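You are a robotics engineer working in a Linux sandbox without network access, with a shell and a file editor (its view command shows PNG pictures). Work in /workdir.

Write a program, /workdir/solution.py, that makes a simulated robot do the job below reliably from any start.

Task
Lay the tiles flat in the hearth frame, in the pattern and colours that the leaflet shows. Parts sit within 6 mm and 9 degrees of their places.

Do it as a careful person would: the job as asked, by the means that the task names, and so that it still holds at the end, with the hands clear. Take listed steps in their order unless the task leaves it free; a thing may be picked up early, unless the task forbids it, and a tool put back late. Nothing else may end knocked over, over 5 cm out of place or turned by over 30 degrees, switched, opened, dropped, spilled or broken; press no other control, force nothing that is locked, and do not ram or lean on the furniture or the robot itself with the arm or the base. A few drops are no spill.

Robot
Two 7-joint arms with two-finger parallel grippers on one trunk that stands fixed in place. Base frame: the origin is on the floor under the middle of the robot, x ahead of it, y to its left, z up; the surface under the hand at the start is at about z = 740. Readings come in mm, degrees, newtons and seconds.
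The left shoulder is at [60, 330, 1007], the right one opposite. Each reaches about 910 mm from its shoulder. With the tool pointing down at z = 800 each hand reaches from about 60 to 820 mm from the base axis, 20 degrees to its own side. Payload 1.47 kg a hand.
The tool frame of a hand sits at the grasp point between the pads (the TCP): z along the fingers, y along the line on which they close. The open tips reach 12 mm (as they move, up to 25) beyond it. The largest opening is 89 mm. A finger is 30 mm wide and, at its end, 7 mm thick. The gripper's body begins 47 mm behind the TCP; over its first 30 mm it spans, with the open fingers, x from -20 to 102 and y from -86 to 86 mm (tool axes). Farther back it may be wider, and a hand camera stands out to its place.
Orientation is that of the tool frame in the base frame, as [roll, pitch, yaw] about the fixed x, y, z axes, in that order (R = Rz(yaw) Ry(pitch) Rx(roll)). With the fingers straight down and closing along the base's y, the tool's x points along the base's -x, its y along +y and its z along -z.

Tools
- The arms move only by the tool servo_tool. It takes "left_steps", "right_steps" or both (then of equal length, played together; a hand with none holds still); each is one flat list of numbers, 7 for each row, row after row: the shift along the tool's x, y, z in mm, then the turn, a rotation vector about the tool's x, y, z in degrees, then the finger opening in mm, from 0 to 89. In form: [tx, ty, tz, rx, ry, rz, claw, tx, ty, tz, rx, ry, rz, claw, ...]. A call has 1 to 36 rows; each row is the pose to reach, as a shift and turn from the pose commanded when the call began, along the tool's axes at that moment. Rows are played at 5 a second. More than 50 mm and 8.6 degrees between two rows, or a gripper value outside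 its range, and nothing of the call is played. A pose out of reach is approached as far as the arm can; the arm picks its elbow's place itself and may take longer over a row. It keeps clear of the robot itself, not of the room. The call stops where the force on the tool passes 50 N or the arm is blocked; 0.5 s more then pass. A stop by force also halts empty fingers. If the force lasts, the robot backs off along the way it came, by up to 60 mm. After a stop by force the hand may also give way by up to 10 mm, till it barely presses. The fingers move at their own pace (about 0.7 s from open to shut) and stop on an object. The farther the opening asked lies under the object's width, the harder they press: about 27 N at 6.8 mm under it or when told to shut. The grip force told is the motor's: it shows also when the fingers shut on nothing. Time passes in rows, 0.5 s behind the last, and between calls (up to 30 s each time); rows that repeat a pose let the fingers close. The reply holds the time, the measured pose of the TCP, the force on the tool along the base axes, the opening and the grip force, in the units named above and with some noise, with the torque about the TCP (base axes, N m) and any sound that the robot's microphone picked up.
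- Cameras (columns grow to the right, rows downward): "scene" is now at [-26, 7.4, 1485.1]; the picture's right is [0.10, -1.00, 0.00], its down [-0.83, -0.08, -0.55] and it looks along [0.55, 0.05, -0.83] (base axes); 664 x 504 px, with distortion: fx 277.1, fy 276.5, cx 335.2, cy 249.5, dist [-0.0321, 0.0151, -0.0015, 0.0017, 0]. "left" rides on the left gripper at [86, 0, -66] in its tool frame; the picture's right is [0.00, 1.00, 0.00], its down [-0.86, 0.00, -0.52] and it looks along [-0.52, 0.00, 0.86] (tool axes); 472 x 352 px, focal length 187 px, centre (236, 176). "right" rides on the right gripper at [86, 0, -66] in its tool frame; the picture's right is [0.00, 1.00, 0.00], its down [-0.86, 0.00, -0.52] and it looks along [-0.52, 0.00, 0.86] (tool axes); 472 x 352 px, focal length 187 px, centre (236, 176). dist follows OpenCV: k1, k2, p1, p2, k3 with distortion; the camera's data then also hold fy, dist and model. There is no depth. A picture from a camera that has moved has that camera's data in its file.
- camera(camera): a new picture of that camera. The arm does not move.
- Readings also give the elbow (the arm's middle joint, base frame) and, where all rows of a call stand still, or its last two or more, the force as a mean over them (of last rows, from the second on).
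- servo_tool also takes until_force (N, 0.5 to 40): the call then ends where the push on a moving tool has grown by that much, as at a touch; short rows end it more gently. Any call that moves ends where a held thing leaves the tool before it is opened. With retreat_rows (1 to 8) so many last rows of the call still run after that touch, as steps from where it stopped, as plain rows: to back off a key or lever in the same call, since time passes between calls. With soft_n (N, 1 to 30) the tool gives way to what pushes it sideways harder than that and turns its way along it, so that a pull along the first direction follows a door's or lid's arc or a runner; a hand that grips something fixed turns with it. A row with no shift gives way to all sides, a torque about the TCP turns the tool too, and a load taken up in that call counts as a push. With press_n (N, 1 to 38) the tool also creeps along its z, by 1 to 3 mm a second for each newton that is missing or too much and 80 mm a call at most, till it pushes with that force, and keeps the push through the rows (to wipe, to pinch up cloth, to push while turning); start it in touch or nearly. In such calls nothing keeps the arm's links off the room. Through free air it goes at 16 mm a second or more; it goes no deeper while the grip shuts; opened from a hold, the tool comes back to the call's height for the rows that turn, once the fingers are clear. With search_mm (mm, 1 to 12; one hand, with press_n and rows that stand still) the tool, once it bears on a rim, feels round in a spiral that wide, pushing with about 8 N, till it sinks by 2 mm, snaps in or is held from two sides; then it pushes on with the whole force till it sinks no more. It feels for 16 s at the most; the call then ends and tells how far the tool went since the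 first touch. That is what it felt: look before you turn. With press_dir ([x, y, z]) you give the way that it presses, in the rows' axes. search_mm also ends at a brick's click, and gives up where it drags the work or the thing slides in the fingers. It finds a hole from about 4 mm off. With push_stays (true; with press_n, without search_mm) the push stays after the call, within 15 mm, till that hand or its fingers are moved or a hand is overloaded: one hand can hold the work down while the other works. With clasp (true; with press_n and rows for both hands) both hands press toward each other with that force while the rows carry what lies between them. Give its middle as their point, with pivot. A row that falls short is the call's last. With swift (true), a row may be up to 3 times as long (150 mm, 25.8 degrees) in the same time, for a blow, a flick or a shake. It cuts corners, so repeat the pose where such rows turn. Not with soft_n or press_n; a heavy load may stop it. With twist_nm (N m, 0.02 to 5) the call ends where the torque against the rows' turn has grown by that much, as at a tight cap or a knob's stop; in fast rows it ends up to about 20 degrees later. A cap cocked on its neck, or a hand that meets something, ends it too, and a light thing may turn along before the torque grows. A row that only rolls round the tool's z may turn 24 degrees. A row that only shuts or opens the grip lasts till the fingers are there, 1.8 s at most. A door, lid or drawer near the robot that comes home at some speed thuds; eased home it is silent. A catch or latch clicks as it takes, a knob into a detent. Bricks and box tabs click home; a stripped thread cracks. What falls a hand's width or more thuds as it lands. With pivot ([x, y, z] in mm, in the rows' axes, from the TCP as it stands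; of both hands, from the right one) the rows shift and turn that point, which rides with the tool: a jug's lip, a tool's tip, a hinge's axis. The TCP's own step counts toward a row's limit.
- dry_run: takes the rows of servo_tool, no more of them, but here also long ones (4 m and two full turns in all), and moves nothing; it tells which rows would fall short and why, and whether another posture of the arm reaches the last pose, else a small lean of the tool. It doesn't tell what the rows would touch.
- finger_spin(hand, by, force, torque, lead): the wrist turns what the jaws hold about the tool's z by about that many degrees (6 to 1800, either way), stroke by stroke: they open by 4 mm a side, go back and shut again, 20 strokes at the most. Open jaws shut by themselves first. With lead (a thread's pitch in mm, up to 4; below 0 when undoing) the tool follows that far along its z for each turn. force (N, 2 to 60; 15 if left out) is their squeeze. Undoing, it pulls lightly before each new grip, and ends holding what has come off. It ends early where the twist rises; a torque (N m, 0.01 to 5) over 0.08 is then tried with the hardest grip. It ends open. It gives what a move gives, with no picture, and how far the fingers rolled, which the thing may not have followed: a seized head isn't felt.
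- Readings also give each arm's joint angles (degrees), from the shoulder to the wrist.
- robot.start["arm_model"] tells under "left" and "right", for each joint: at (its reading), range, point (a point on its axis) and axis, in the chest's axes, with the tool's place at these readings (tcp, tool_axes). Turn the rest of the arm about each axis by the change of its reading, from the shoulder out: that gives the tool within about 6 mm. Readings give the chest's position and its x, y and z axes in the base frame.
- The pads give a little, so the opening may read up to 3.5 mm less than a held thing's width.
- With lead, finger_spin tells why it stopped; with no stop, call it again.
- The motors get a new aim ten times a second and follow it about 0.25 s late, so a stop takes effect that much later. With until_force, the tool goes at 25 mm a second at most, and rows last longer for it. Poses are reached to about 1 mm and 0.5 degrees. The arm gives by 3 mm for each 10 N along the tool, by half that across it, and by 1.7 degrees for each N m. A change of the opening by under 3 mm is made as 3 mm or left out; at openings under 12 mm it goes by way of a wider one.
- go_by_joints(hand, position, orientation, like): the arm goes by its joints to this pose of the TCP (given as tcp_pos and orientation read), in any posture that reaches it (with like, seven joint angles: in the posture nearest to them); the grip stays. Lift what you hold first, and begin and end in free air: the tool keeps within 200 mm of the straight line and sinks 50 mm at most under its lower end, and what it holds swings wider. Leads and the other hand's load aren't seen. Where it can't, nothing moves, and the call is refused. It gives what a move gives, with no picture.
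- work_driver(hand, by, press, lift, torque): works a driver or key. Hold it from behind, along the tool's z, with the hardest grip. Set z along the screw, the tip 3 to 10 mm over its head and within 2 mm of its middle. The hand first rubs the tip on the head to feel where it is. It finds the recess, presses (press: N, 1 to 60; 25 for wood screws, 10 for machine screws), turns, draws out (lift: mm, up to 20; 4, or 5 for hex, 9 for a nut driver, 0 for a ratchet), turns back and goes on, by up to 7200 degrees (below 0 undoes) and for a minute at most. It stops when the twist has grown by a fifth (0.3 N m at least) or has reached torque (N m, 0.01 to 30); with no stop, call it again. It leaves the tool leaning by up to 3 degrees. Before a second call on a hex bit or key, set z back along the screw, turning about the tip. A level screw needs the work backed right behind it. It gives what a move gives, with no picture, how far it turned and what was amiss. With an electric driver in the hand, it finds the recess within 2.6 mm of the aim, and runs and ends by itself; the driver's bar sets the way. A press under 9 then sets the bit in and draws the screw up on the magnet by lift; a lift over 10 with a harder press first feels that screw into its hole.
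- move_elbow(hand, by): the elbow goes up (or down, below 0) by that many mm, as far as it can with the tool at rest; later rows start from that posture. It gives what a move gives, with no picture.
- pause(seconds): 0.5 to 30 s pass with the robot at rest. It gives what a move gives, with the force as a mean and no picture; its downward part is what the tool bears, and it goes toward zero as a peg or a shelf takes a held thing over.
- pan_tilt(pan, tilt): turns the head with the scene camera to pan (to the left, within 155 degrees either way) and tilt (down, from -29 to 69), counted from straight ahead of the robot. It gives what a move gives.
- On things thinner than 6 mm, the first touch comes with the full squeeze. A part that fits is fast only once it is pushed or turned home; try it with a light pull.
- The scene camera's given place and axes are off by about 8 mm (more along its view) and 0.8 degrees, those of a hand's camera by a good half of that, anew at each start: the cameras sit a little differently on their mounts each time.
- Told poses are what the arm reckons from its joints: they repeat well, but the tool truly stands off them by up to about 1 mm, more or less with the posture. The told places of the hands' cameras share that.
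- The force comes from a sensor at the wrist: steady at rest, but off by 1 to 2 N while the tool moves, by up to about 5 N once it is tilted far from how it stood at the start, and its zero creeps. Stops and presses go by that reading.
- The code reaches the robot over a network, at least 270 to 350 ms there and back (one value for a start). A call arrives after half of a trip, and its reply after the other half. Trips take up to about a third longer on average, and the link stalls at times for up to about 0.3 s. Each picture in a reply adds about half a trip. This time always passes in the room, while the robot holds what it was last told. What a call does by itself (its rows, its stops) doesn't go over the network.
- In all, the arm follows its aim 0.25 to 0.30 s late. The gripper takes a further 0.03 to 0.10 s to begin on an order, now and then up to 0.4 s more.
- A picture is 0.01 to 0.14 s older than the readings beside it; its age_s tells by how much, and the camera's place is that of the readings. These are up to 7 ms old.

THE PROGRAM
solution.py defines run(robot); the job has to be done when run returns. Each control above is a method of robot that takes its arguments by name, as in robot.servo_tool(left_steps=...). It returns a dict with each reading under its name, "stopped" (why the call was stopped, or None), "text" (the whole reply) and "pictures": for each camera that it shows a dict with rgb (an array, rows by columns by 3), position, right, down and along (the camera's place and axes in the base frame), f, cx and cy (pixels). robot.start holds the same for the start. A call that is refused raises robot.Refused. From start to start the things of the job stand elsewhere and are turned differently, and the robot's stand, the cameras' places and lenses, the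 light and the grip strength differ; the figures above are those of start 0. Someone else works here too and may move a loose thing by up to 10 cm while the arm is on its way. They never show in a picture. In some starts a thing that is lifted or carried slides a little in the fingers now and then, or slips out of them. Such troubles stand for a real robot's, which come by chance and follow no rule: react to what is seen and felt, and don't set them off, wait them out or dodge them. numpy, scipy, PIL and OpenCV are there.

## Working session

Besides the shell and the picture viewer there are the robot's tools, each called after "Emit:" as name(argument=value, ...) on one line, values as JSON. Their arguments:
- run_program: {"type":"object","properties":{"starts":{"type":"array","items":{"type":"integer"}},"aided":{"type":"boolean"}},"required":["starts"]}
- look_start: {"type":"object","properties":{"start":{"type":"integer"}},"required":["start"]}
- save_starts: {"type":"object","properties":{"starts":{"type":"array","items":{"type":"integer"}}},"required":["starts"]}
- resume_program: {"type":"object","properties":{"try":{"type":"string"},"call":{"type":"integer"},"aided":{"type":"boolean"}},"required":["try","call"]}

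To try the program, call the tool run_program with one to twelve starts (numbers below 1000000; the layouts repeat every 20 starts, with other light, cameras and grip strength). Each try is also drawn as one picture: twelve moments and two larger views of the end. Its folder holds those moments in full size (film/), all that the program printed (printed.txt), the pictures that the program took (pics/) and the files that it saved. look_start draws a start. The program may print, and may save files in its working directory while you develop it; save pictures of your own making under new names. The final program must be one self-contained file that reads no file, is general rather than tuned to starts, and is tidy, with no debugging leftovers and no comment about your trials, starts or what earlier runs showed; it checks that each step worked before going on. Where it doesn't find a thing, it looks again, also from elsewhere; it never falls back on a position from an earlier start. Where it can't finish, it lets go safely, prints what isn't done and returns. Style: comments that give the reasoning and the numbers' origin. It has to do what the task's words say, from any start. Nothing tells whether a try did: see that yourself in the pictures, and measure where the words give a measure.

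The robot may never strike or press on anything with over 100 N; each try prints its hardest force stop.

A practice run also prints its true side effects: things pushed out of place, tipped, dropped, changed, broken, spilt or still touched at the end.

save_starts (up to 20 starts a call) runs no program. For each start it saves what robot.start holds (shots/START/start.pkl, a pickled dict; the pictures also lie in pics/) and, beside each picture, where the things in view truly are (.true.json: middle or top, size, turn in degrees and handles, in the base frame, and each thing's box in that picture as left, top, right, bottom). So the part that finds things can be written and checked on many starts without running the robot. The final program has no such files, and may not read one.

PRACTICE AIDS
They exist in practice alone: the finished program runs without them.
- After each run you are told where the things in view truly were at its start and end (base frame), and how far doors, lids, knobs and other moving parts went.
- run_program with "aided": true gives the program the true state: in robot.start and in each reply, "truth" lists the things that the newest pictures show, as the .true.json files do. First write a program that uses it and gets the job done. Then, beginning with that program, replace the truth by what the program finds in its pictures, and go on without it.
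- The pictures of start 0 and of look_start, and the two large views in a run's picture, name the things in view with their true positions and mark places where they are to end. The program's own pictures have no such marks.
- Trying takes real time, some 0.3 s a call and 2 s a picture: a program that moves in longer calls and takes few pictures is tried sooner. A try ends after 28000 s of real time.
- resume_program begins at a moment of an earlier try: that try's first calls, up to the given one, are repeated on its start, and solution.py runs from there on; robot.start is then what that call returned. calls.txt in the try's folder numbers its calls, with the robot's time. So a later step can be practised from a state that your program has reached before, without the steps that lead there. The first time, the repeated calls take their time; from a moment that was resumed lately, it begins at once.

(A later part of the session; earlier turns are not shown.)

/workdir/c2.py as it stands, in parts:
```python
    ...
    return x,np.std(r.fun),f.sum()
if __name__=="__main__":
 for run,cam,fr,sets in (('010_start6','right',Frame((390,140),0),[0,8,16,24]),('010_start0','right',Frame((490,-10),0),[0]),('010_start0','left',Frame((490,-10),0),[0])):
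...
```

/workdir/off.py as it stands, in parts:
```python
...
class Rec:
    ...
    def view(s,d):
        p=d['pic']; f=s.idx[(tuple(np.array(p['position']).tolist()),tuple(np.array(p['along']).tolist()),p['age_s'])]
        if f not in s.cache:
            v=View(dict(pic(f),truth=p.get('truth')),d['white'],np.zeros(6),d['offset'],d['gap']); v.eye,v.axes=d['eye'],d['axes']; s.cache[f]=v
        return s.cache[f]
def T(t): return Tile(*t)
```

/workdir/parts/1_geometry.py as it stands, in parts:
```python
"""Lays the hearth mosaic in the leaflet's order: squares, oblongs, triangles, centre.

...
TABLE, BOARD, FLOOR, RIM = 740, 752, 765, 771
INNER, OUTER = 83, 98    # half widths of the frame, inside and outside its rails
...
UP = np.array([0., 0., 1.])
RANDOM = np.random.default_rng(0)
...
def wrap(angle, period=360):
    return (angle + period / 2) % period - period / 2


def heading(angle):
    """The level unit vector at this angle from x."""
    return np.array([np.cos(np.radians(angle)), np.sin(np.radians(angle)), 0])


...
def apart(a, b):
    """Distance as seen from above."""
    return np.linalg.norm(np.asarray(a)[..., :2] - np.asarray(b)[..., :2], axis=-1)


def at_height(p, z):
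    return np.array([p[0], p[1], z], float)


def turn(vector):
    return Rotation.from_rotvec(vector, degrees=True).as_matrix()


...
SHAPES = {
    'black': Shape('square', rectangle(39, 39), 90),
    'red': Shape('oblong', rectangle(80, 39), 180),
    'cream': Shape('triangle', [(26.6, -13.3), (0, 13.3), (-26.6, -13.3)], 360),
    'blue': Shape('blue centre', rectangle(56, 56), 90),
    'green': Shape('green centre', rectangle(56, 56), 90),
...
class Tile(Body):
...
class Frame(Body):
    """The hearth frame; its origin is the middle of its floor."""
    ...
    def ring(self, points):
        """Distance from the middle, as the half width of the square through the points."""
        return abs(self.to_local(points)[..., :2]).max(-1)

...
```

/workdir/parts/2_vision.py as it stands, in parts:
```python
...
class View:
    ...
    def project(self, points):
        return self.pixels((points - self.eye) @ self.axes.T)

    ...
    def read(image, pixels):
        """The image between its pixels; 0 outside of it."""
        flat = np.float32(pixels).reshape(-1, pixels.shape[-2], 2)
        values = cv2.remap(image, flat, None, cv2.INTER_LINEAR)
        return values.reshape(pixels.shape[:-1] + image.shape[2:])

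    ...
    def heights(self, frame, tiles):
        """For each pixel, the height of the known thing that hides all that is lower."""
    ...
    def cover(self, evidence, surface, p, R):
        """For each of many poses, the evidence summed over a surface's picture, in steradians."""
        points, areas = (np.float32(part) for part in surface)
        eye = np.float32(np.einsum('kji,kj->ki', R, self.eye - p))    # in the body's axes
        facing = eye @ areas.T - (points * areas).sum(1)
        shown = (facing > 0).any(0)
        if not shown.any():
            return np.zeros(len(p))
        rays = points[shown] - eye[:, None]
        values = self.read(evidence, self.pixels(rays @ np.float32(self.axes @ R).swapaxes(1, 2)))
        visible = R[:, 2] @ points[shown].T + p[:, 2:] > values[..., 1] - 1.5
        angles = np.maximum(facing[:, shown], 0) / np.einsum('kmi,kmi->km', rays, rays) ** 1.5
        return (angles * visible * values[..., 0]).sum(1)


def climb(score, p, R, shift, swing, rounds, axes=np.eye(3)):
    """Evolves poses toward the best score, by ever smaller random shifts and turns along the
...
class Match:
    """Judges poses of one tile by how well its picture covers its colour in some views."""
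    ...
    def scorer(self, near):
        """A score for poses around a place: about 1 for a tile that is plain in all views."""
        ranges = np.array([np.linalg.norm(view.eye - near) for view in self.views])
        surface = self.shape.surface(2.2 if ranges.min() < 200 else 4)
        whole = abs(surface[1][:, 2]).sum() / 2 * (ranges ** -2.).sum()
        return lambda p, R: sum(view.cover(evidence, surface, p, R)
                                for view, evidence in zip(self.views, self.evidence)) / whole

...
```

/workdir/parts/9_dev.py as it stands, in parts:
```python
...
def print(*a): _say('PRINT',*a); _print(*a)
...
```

```bash
cd /workdir && cat > e1.py <<'E'
from off import *
import sys
def grads(v):
    if not hasattr(v,'G'):
        log=np.log(v.rgb+15); gx,gy=cv2.Sobel(log,-1,1,0)/8,cv2.Sobel(log,-1,0,1)/8
        G=np.dstack([(gx*gx).mean(2),(gx*gy).mean(2),(gy*gy).mean(2)])
        m=cv2.GaussianBlur(np.sqrt(G[...,0]+G[...,2]),(0,0),2.5)+.012
        v.G=G/m[...,None]**2
    return v.G
def edgepts(sh,sp=3):
    P=[];D=[];N=[]
    n=len(sh.outline)
    for i in range(n):
        a,e,nr=np.r_[sh.outline[i],0],np.r_[sh.edges[i],0],np.r_[sh.normals[i],0]
        for s,d,n1,n2 in ((a+UP*6.5,e,nr,UP),(a-UP*6.5,e,nr,-UP),(a-UP*6.5,UP*13,nr,np.r_[sh.normals[i-1],0])):
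            c=round(np.linalg.norm(d)/sp)
            for k in range(c): P.append(s+d*(k+.5)/c);D.append(d/c);N.append([n1,n2])
    return np.array(P),np.array(D),np.array(N)
def edge_scorer(colour,views,frame,others):
    P,D,N=edgepts(SHAPES[colour]); ims=[np.dstack([grads(v),v.usable]) for v in views]; hs=[v.heights(frame,others) for v in views]
    def score(p,R):
        tot=0;wt=0
        for v,im,h in zip(views,ims,hs):
            W=P@R.swapaxes(1,2)+p[:,None]; px=v.project(W); t=v.project(W+D@R.swapaxes(1,2))-px
            eye=np.einsum('kji,kj->ki',R,v.eye-p)
            facing=(np.einsum('ki,mfi->kmf',eye,N)-(P[:,None]*N).sum(2))>0
            g=v.read(im,px); L=np.linalg.norm(t,axis=2)
            vis=facing.any(2)*(W[...,2]>v.read(h,px)-1.5)*g[...,3]
            m=np.sqrt(np.maximum(t[...,1]**2*g[...,0]-2*t[...,0]*t[...,1]*g[...,1]+t[...,0]**2*g[...,2],0))
            tot=tot+(m*vis).sum(1); wt=wt+(L*vis).sum(1)
        return tot/(wt+20)
    return score
NM={'black':'square','red':'oblong','cream':'triangle','blue':'centre','green':'spare'}
def err(t,views,fr=None):
    Tt=[u for v in views[::-1] for u in (v.picture.get('truth') or []) if u['name']==NM[t.colour]+' tile']
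    def c(u): return np.array(u['centre'])+[0,0,.5]+(13.3*heading(u['yaw']+45) if t.colour=='cream' else 0)
    u=min(Tt,key=lambda u:apart(c(u),t.p)); y=u['yaw']-(45 if t.colour=='cream' else 0)
    return (t.p-c(u)),wrap(t.yaw-y,t.shape.period),u['tilt']
if __name__=='__main__':
  np.set_printoptions(precision=1,suppress=True)
  R=Rec(sys.argv[1])
  for r in R.rec:
    if r['kind']!='locate' or (len(r['views'])==5 and r['n']>60): continue
    V=[R.view(d) for d in r['views']]; fr=Frame(*r['frame']); O=[T(t) for t in r['others']]; t=T(r['out'])
    cov=Match(t.colour,V,fr,O).scorer(t.p); ed=edge_scorer(t.colour,V,fr,O)
    sc=lambda p,R:cov(p,R)+.5*ed(p,R)
    z=(FLOOR if fr.ring(t.p)<INNER else BOARD)+6.5
    n=100;p=at_height(t.p,z)+RANDOM.uniform(-6,6,(n,3))*[1,1,0]; A=turn((t.yaw+RANDOM.normal(0,4,(n,1)))*UP)
    p,A,s=climb(sc,p,A,[1.5,1.5,0],[0,0,3],10); fl=Tile(t.colour,p,A)
    p2,A2,s2=climb(sc,np.vstack([p,t.p]),np.array([A,t.R]),[2,2,2],[5,5,5],14); f2=Tile(t.colour,p2,A2)
    e=err(fl,V)
    print(r['n'],len(V),t.colour,'old',err(t,V)[0],'new',e[0],f'{e[1]:.1f} cov {cov(p[None],A[None])[0]:.2f} edge {ed(p[None],A[None])[0]:.2f} | free +{s2-s:.2f} edge {ed(p2[None],A2[None])[0]:.2f} tilt {np.linalg.norm(f2.tilt):.0f} d',p2-p)
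E
python3 e1.py 010_start0
```

```text
55 5 black old [0.2 1.1 0. ] new [0.8 0.9 0. ] -1.0 cov 0.59 edge 1.09 | free +0.03 edge 1.13 tilt 6 d [-0.2  0.3  1.8]
55 5 black old [208.1  -3.2  32. ] new [214.6  -3.2   0. ] -3.1 cov -0.18 edge 0.77 | free +0.31 edge 0.95 tilt 86 d [-7.  -0.2 35.3]
55 5 black old [213.7  59.4  28.6] new [225.6  59.6   0. ] 11.8 cov -0.29 edge 0.56 | free +0.39 edge 0.76 tilt 75 d [-11.5  -4.   28.3]
55 5 black old [-1.7  2.   5.9] new [-1.9  1.   0. ] -0.4 cov 0.39 edge 1.02 | free +0.01 edge 1.02 tilt 8 d [-0.   0.1  1.7]
55 5 black old [-0.5  3.6 10.4] new [-1.3  1.3  0. ] 0.6 cov 0.46 edge 1.01 | free +0.01 edge 1.03 tilt 5 d [1.  0.1 1.4]
55 5 red old [1.2 2.1 0. ] new [0.9 1.9 0. ] -0.5 cov 0.65 edge 1.14 | free +0.02 edge 1.16 tilt 2 d [ 0.  -0.4  1.9]
55 5 red old [1.8 1.9 0. ] new [1.3 1.7 0. ] -0.3 cov 0.58 edge 1.09 | free +0.03 edge 1.14 tilt 4 d [-0.8 -0.8  2.4]
55 5 red old [ 137.7 -290.6    2.2] new [ 145.4 -297.1    0. ] -81.7 cov 0.08 edge 0.54 | free +0.05 edge 0.69 tilt 18 d [-0.6 -0.5 -0.2]
55 5 red old [2.8 1.  0. ] new [1.8 1.1 0. ] -0.1 cov 0.64 edge 1.00 | free +0.02 edge 1.02 tilt 2 d [-1.1 -0.1  1.9]
55 5 cream old [-0.9  1.   0. ] new [-0.9  1.   0. ] -1.3 cov 0.73 edge 1.26 | free +0.06 edge 1.32 tilt 5 d [0.1 1.9 3.6]
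55 5 cream old [-0.7  1.4  0. ] new [-0.9  1.4  0. ] -1.5 cov 0.83 edge 1.24 | free +0.06 edge 1.29 tilt 2 d [0.2 0.8 3.4]
55 5 cream old [2.4 1.8 0. ] new [2.6 1.2 0. ] -0.6 cov 0.85 edge 1.21 | free +0.06 edge 1.27 tilt 5 d [-1.3  0.5  3.2]
55 5 cream old [0.6 0.7 0. ] new [0.3 0.6 0. ] -0.1 cov 0.53 edge 1.16 | free +0.02 edge 1.19 tilt 6 d [-0.3  0.8  0.7]
55 5 blue old [1.7 1.1 0. ] new [1.6 1.1 0. ] -0.0 cov 0.50 edge 1.08 | free +0.03 edge 1.14 tilt 2 d [-1.9 -0.5  3.1]
55 5 green old [2.2 1.3 0. ] new [1.8 1.5 0. ] 0.1 cov 0.56 edge 1.03 | free +0.02 edge 1.06 tilt 2 d [-1.2 -0.3  1.6]
59 2 black old [0.3 2.1 0. ] new [0.5 2.3 0. ] 0.3 cov 0.92 edge 1.17 | free +0.01 edge 1.18 tilt 2 d [0.2 0.1 0.7]
103 2 black old [0.3 2.4 0. ] new [0.5 2.4 0. ] -0.1 cov 0.94 edge 1.22 | free +0.01 edge 1.24 tilt 1 d [0.1 0.  0.2]
145 2 black old [1.4 0.7 0. ] new [1.7 0.8 0. ] 0.3 cov 0.93 edge 1.16 | free +0.02 edge 1.20 tilt 1 d [ 0.2 -0.   0.7]
160 2 black old [2.1 1.3 0. ] new [1.3 1.1 0. ] 0.1 cov 1.04 edge 1.09 | free +0.03 edge 1.12 tilt 2 d [0.2 0.2 1.8]
169 2 black old [2.  0.5 0. ] new [1.3 0.4 0. ] -0.2 cov 1.04 edge 1.10 | free +0.03 edge 1.14 tilt 4 d [0.1 0.3 1.6]
178 2 black old [0.9 1.7 0. ] new [1.1 1.1 0. ] 0.3 cov 1.01 edge 1.13 | free +0.02 edge 1.19 tilt 2 d [-0.2 -0.3 -0.6]
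182 2 black old [246.2 -49.6  29. ] new [239.9 -55.7   0. ] -12.4 cov 0.37 edge 0.44 | free +0.27 edge 0.61 tilt 77 d [ 7.9  6.7 28.5]
186 4 black old [242.9 -55.3   4.6] new [244.8 -53.9   0. ] 30.7 cov 0.44 edge 0.46 | free +0.18 edge 0.52 tilt 57 d [-5.1 -2.5  3.7]
212 4 black old [0.7 0.9 0. ] new [-0.2  1.   0. ] -0.9 cov 0.71 edge 1.00 | free +0.04 edge 1.07 tilt 4 d [1.1 0.  2.2]
216 2 black old [0.3 1.5 3.7] new [1.  1.4 0. ] 0.3 cov 0.94 edge 1.03 | free +0.01 edge 1.02 tilt 4 d [ 0.  -0.2  0.8]
220 4 black old [0.3 1.2 0. ] new [1.1 1.4 0. ] 0.1 cov 0.98 edge 1.03 | free +0.01 edge 1.02 tilt 0 d [-0.  -0.   0.6]
237 2 black old [ 6.4 -0.2  7.9] new [1.3 1.3 0. ] 0.0 cov 0.85 edge 1.04 | free +0.05 edge 1.10 tilt 4 d [ 0.7 -0.4  1.9]
241 4 black old [2.5 0.2 0. ] new [1.6 1.1 0. ] 0.2 cov 0.95 edge 1.00 | free +0.01 edge 1.01 tilt 1 d [ 0.3 -0.   0.8]
245 2 black old [0.5 1.6 0. ] new [1.  1.8 0. ] 0.2 cov 0.97 edge 1.15 | free +0.03 edge 1.18 tilt 2 d [0.2 0.3 1.6]
289 4 black old [1.8 1.  0. ] new [0.1 2.  0. ] 1.2 cov 0.59 edge 0.97 | free +0.05 edge 1.04 tilt 6 d [ 1.9 -0.6  3.4]
289 4 black old [0.7 0.7 0. ] new [0.2 0.6 0. ] 1.0 cov 0.72 edge 1.00 | free +0.04 edge 1.07 tilt 4 d [0.7 0.1 2. ]
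298 2 black old [ 6.7 -0.1  8.2] new [0.9 1.3 0. ] 1.4 cov 0.84 edge 0.97 | free +0.03 edge 1.00 tilt 4 d [ 0.5 -0.2  1. ]
302 4 black old [2.7 0.6 0. ] new [1.9 1.5 0. ] 0.2 cov 0.97 edge 0.94 | free +0.02 edge 0.95 tilt 1 d [0.3 0.  1. ]
306 2 black old [1.1 2.5 0. ] new [1.2 2.4 0. ] -0.3 cov 0.94 edge 1.22 | free +0.01 edge 1.23 tilt 1 d [ 0.  -0.  -0.2]
351 4 black old [1.7 1.1 0. ] new [-0.1  2.2  0. ] 0.8 cov 0.59 edge 0.97 | free +0.06 edge 1.04 tilt 3 d [ 1.5 -1.1  2.2]
351 4 black old [0.5 1.4 0. ] new [-0.2  1.2  0. ] -0.3 cov 0.73 edge 1.00 | free +0.05 edge 1.08 tilt 4 d [1.  0.2 2.4]
355 2 black old [1.4 1.  0. ] new [1.5 1.1 0. ] -0.3 cov 0.92 edge 1.20 | free +0.03 edge 1.25 tilt 2 d [ 0.2 -0.   1.2]
395 4 black old [1.8 0.3 0. ] new [0.2 1.8 0. ] 0.3 cov 0.61 edge 0.93 | free +0.08 edge 1.06 tilt 5 d [ 1.7 -0.3  3.6]
395 4 black old [0.7 0.6 0. ] new [0.  0.7 0. ] 0.3 cov 0.72 edge 1.00 | free +0.05 edge 1.08 tilt 4 d [1.1 0.4 2.1]
399 2 black old [-0.4  1.2  0. ] new [-0.5  1.1  0. ] -0.1 cov 0.95 edge 1.22 | free +0.00 edge 1.23 tilt 1 d [-0.1  0.1  0.8]
422 2 black old [0.6 3.1 0. ] new [0.8 1.9 0. ] -0.5 cov 0.99 edge 1.09 | free +0.02 edge 1.15 tilt 2 d [-0.1 -0.3 -1.3]
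426 2 black old [  55.7 -220.3  -10.6] new [  61.  -221.2  -13. ] 31.3 cov 0.42 edge 0.44 | free +0.24 edge 0.54 tilt 42 d [-3.7  0.9  3.4]
430 4 black old [  59.  -220.8   -8.5] new [  66.2 -221.8  -13. ] 23.6 cov 0.43 edge 0.45 | free +0.21 edge 0.51 tilt 52 d [-8.5  0.6  8.7]
453 4 black old [2.  0.7 0. ] new [0.3 1.9 0. ] 0.6 cov 0.65 edge 0.95 | free +0.07 edge 1.08 tilt 5 d [ 1.2 -0.4  2.9]
453 4 black old [0.9 0.9 0. ] new [0.1 1.  0. ] -0.7 cov 0.74 edge 1.00 | free +0.05 edge 1.08 tilt 4 d [ 0.9 -0.   1.8]
453 4 black old [0.6 2.  0. ] new [1.  1.5 0. ] 0.6 cov 0.80 edge 1.07 | free +0.01 edge 1.10 tilt 1 d [-0.  -0.1  0.4]
462 2 black old [0.5 1.6 5.1] new [0.5 1.3 0. ] -0.5 cov 0.87 edge 1.16 | free +0.02 edge 1.23 tilt 4 d [1.1 0.  1.1]
466 4 black old [0.7 2.2 0. ] new [0.9 1.4 0. ] -0.4 cov 0.95 edge 1.10 | free +0.01 edge 1.12 tilt 1 d [0.6 0.  0.6]
493 4 black old [1.3 0.9 0. ] new [-0.7  2.   0. ] 0.3 cov 0.65 edge 0.95 | free +0.07 edge 1.03 tilt 6 d [ 2.1 -0.5  3.8]
493 4 black old [0.2 0.9 0. ] new [-0.5  0.8  0. ] 0.6 cov 0.75 edge 1.00 | free +0.05 edge 1.08 tilt 4 d [1.1 0.3 2.1]
493 4 black old [0.7 1.9 0. ] new [1.2 1.3 0. ] -0.4 cov 0.80 edge 1.09 | free +0.01 edge 1.11 tilt 1 d [-0.1  0.2  0.4]
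502 2 black old [1.2 0.8 5.5] new [1.8 0.4 0. ] -0.3 cov 0.87 edge 1.11 | free +0.03 edge 1.18 tilt 4 d [0.5 0.  1.4]
506 4 black old [1.5 1.3 0. ] new [1.7 0.6 0. ] -0.3 cov 0.95 edge 1.14 | free +0.01 edge 1.15 tilt 1 d [ 0.3 -0.1  0.8]
510 2 black old [ 150.6 -222.3    7.2] new [ 155.1 -230.7  -13. ] 19.0 cov 0.63 edge 0.47 | free +0.12 edge 0.47 tilt 66 d [-5.1  9.4 22.6]
514 4 black old [ 150.2 -227.3   -0. ] new [ 147.5 -227.7  -13. ] -0.4 cov 0.71 edge 0.64 | free +0.01 edge 0.57 tilt 12 d [ 1.   0.8 11.7]
542 4 black old [1.7 0.1 0. ] new [-0.7  1.8  0. ] 0.3 cov 0.64 edge 0.95 | free +0.06 edge 1.02 tilt 5 d [ 2.  -0.5  3.3]
542 4 black old [0.5 0.8 0. ] new [-0.3  0.8  0. ] -1.0 cov 0.74 edge 0.96 | free +0.05 edge 1.04 tilt 4 d [ 0.9 -0.   1.9]
542 4 black old [0.8 0.8 0. ] new [1.3 0.5 0. ] -0.6 cov 0.80 edge 1.08 | free +0.02 edge 1.10 tilt 1 d [-0.1  0.1  0.3]
546 2 black old [203.9 -96.5 -16.4] new [200.6 -97.1 -13. ] -1.7 cov -0.20 edge 0.91 | free +0.29 edge 0.73 tilt 40 d [ 6.7  0.1 -7.1]
550 4 black old [206.  -97.5 -15.2] new [200.2 -97.  -13. ] -1.6 cov -0.28 edge 0.75 | free +0.28 edge 0.60 tilt 53 d [ 6.1 -0.1 -2.6]
572 4 black old [1.3 0.7 0. ] new [-0.6  1.9  0. ] 0.5 cov 0.64 edge 0.95 | free +0.08 edge 1.07 tilt 5 d [ 1.7 -0.3  3.3]
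572 4 black old [0.3 1.2 0. ] new [-0.7  1.   0. ] -0.0 cov 0.75 edge 0.99 | free +0.06 edge 1.09 tilt 3 d [ 1.1 -0.1  1.8]
572 4 black old [0.9 0.7 0. ] new [1.3 0.6 0. ] 0.3 cov 0.80 edge 1.09 | free +0.01 edge 1.10 tilt 3 d [-0.2  0.1  0.4]
576 2 black old [ 206.4 -101.9  -15.6] new [ 205.6 -100.5  -13. ] -2.6 cov -0.25 edge 0.90 | free +0.30 edge 0.73 tilt 45 d [ 4.1 -0.1 -5. ]
580 4 black old [206.4 -99.  -14.8] new [205.5 -99.9 -13. ] -2.2 cov -0.29 edge 0.69 | free +0.31 edge 0.59 tilt 64 d [-0.7  2.5 -3.5]
602 4 black old [1.3 0.6 0. ] new [-0.6  1.4  0. ] 1.6 cov 0.62 edge 0.92 | free +0.07 edge 1.04 tilt 5 d [ 2.  -0.1  3.7]
602 4 black old [0.3 0.8 0. ] new [-0.7  1.   0. ] -0.2 cov 0.75 edge 0.97 | free +0.04 edge 1.03 tilt 4 d [1.3 0.1 2.1]
602 4 black old [0.9 0.9 0. ] new [1.4 0.3 0. ] -0.3 cov 0.80 edge 1.09 | free +0.02 edge 1.11 tilt 2 d [-0.3  0.4  0.7]
606 2 black old [ 126.5 -226.5    4.9] new [ 131.4 -228.9  -13. ] -0.1 cov 0.58 edge 0.84 | free +0.05 edge 0.92 tilt 9 d [0.2 0.1 1.7]
610 4 black old [ 144.  -230.7  -15.1] new [ 141.5 -229.   -13. ] 0.1 cov 0.69 edge 0.59 | free +0.06 edge 0.68 tilt 20 d [ 5.3 -0.7 -4. ]
638 4 black old [1.4 0.5 0. ] new [-0.6  1.9  0. ] 0.7 cov 0.64 edge 0.94 | free +0.07 edge 1.04 tilt 4 d [ 1.4 -0.6  2.7]
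638 4 black old [0.3 1.  0. ] new [-0.8  0.9  0. ] 0.1 cov 0.76 edge 0.99 | free +0.05 edge 1.07 tilt 4 d [1.3 0.1 2.2]
638 4 black old [1.  0.9 0. ] new [1.4 0.6 0. ] 0.1 cov 0.80 edge 1.10 | free +0.02 edge 1.12 tilt 1 d [-0.2  0.2  0.6]
642 2 black old [202.2 -43.3  -4.8] new [205.5 -37.3 -13. ] -0.8 cov -0.13 edge 0.94 | free +0.26 edge 0.82 tilt 54 d [-2.2 -8.8  9. ]
646 4 black old [202.  -44.1  -7.9] new [204.9 -37.4 -13. ] -2.2 cov -0.13 edge 0.91 | free +0.26 edge 0.75 tilt 65 d [-4.2 -7.4  6.4]
656 2 black old [246.5 -48.2   4.8] new [251.2 -47.3 -13. ] 5.5 cov 0.03 edge 0.62 | free +0.35 edge 0.78 tilt 23 d [-2.6 -0.7 16.4]
660 4 black old [244.3 -51.5   4.5] new [262.4 -47.8 -13. ] -14.8 cov 0.11 edge 0.74 | free +0.18 edge 1.07 tilt 5 d [-1.7  4.   3.5]
682 4 black old [1.2 0.7 0. ] new [-0.6  1.8  0. ] 1.0 cov 0.68 edge 0.92 | free +0.08 edge 1.06 tilt 6 d [ 1.8 -0.1  3.1]
682 4 black old [0.4 1.1 0. ] new [-0.9  0.9  0. ] 0.0 cov 0.79 edge 0.99 | free +0.03 edge 1.02 tilt 5 d [1.4 0.2 2.2]
682 4 black old [0.7 1.  0. ] new [1.2 0.4 0. ] -0.1 cov 0.81 edge 1.11 | free +0.01 edge 1.13 tilt 2 d [-0.1  0.3  0.8]
686 2 black old [ 145.4 -220.1   14.5] new [ 149.  -229.4  -13. ] -33.8 cov 0.65 edge 0.46 | free +0.13 edge 0.48 tilt 62 d [-2.9  8.2 29. ]
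690 4 black old [ 147.9 -225.6    3.4] new [ 156.3 -227.8  -13. ] 0.7 cov 0.74 edge 0.61 | free +0.06 edge 0.61 tilt 20 d [-9.3  2.3 15. ]
717 4 black old [ 1.7 -0.1  0. ] new [-0.5  1.8  0. ] 0.9 cov 0.69 edge 0.95 | free +0.05 edge 1.02 tilt 3 d [ 1.4 -0.3  2.6]
717 4 black old [0.5 1.  0. ] new [-0.4  1.1  0. ] -0.3 cov 0.80 edge 0.96 | free +0.04 edge 1.02 tilt 5 d [1.  0.4 2.7]
717 4 black old [0.8 1.  0. ] new [1.5 0.5 0. ] -0.1 cov 0.80 edge 1.09 | free +0.01 edge 1.12 tilt 2 d [-0.1 -0.1  0.4]
726 2 black old [1.1 1.4 0. ] new [1.  2.7 0. ] 0.3 cov 0.87 edge 1.15 | free +0.02 edge 1.16 tilt 3 d [-0.2 -0.1  0.8]
730 2 black old [  39.6 -221.3   -8.3] new [  35.5 -223.   -13. ] 37.1 cov 0.45 edge 0.45 | free +0.22 edge 0.52 tilt 44 d [-1.1  1.5  5.2]
734 4 black old [  39.9 -222.3   -9.2] new [  34.7 -222.7  -13. ] 39.9 cov 0.47 edge 0.45 | free +0.19 edge 0.50 tilt 45 d [-0.1  1.1  5.7]
759 4 black old [1.7 0.2 0. ] new [-0.5  1.9  0. ] 1.1 cov 0.67 edge 0.95 | free +0.06 edge 1.04 tilt 5 d [ 2.1 -0.3  3.7]
759 4 black old [0.2 1.4 0. ] new [-0.4  1.4  0. ] -0.2 cov 0.80 edge 0.98 | free +0.05 edge 1.06 tilt 4 d [0.7 0.1 1.8]
759 4 black old [0.8 1.1 0. ] new [1.2 0.5 0. ] -0.2 cov 0.80 edge 1.09 | free +0.01 edge 1.11 tilt 1 d [-0.1  0.2  0.6]
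763 2 black old [ 127.  -224.    11.8] new [ 133.2 -228.7  -13. ] 7.4 cov 0.54 edge 0.57 | free +0.14 edge 0.59 tilt 62 d [-6.8  5.3 33.2]
767 4 black old [ 143.8 -229.5   -7.2] new [ 144.  -228.7  -13. ] -1.9 cov 0.69 edge 0.59 | free +0.06 edge 0.68 tilt 17 d [ 0.5 -0.8 -2.8]
794 4 black old [1.5 0.4 0. ] new [-0.4  1.8  0. ] 1.0 cov 0.69 edge 0.91 | free +0.07 edge 1.04 tilt 4 d [ 1.7 -0.1  3.2]
794 4 black old [0.2 1.2 0. ] new [-0.6  1.2  0. ] 0.2 cov 0.79 edge 0.99 | free +0.05 edge 1.06 tilt 4 d [1.2 0.5 2.6]
794 4 black old [0.7 1.3 0. ] new [1.3 0.7 0. ] -0.2 cov 0.81 edge 1.08 | free +0.01 edge 1.11 tilt 2 d [-0.1  0.2  0.6]
798 2 black old [ 149.2 -228.     6.1] new [ 147.9 -228.4  -13. ] 1.9 cov 0.69 edge 0.69 | free +0.04 edge 0.72 tilt 13 d [ 2.1 -0.   2.5]
802 4 black old [ 155.5 -233.2   -5.6] new [ 152.6 -233.1  -13. ] -43.7 cov 0.80 edge 0.45 | free +0.04 edge 0.50 tilt 26 d [ 2.  -1.8  3.4]
827 4 black old [1.8 0.4 0. ] new [-0.5  2.3  0. ] 0.7 cov 0.67 edge 0.95 | free +0.05 edge 1.00 tilt 3 d [ 1.7 -0.8  3. ]
827 4 black old [0.5 1.3 0. ] new [-0.7  1.   0. ] 0.2 cov 0.79 edge 0.99 | free +0.05 edge 1.05 tilt 4 d [1.3 0.4 2.4]
827 4 black old [0.7 0.9 0. ] new [1.4 0.6 0. ] 0.1 cov 0.81 edge 1.09 | free +0.02 edge 1.12 tilt 2 d [-0.3  0.2  0.9]
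831 2 black old [ 247.6 -101.3   -9. ] new [ 252.4 -107.2  -13. ] -10.4 cov -0.32 edge 0.62 | free +0.46 edge 0.72 tilt 79 d [-5.2  8.1  4.5]
835 4 black old [ 247.5 -101.9   -8.2] new [ 251.5 -107.5  -13. ] -12.2 cov -0.31 edge 0.66 | free +0.46 edge 0.74 tilt 79 d [-4.3  8.7  4.6]
```

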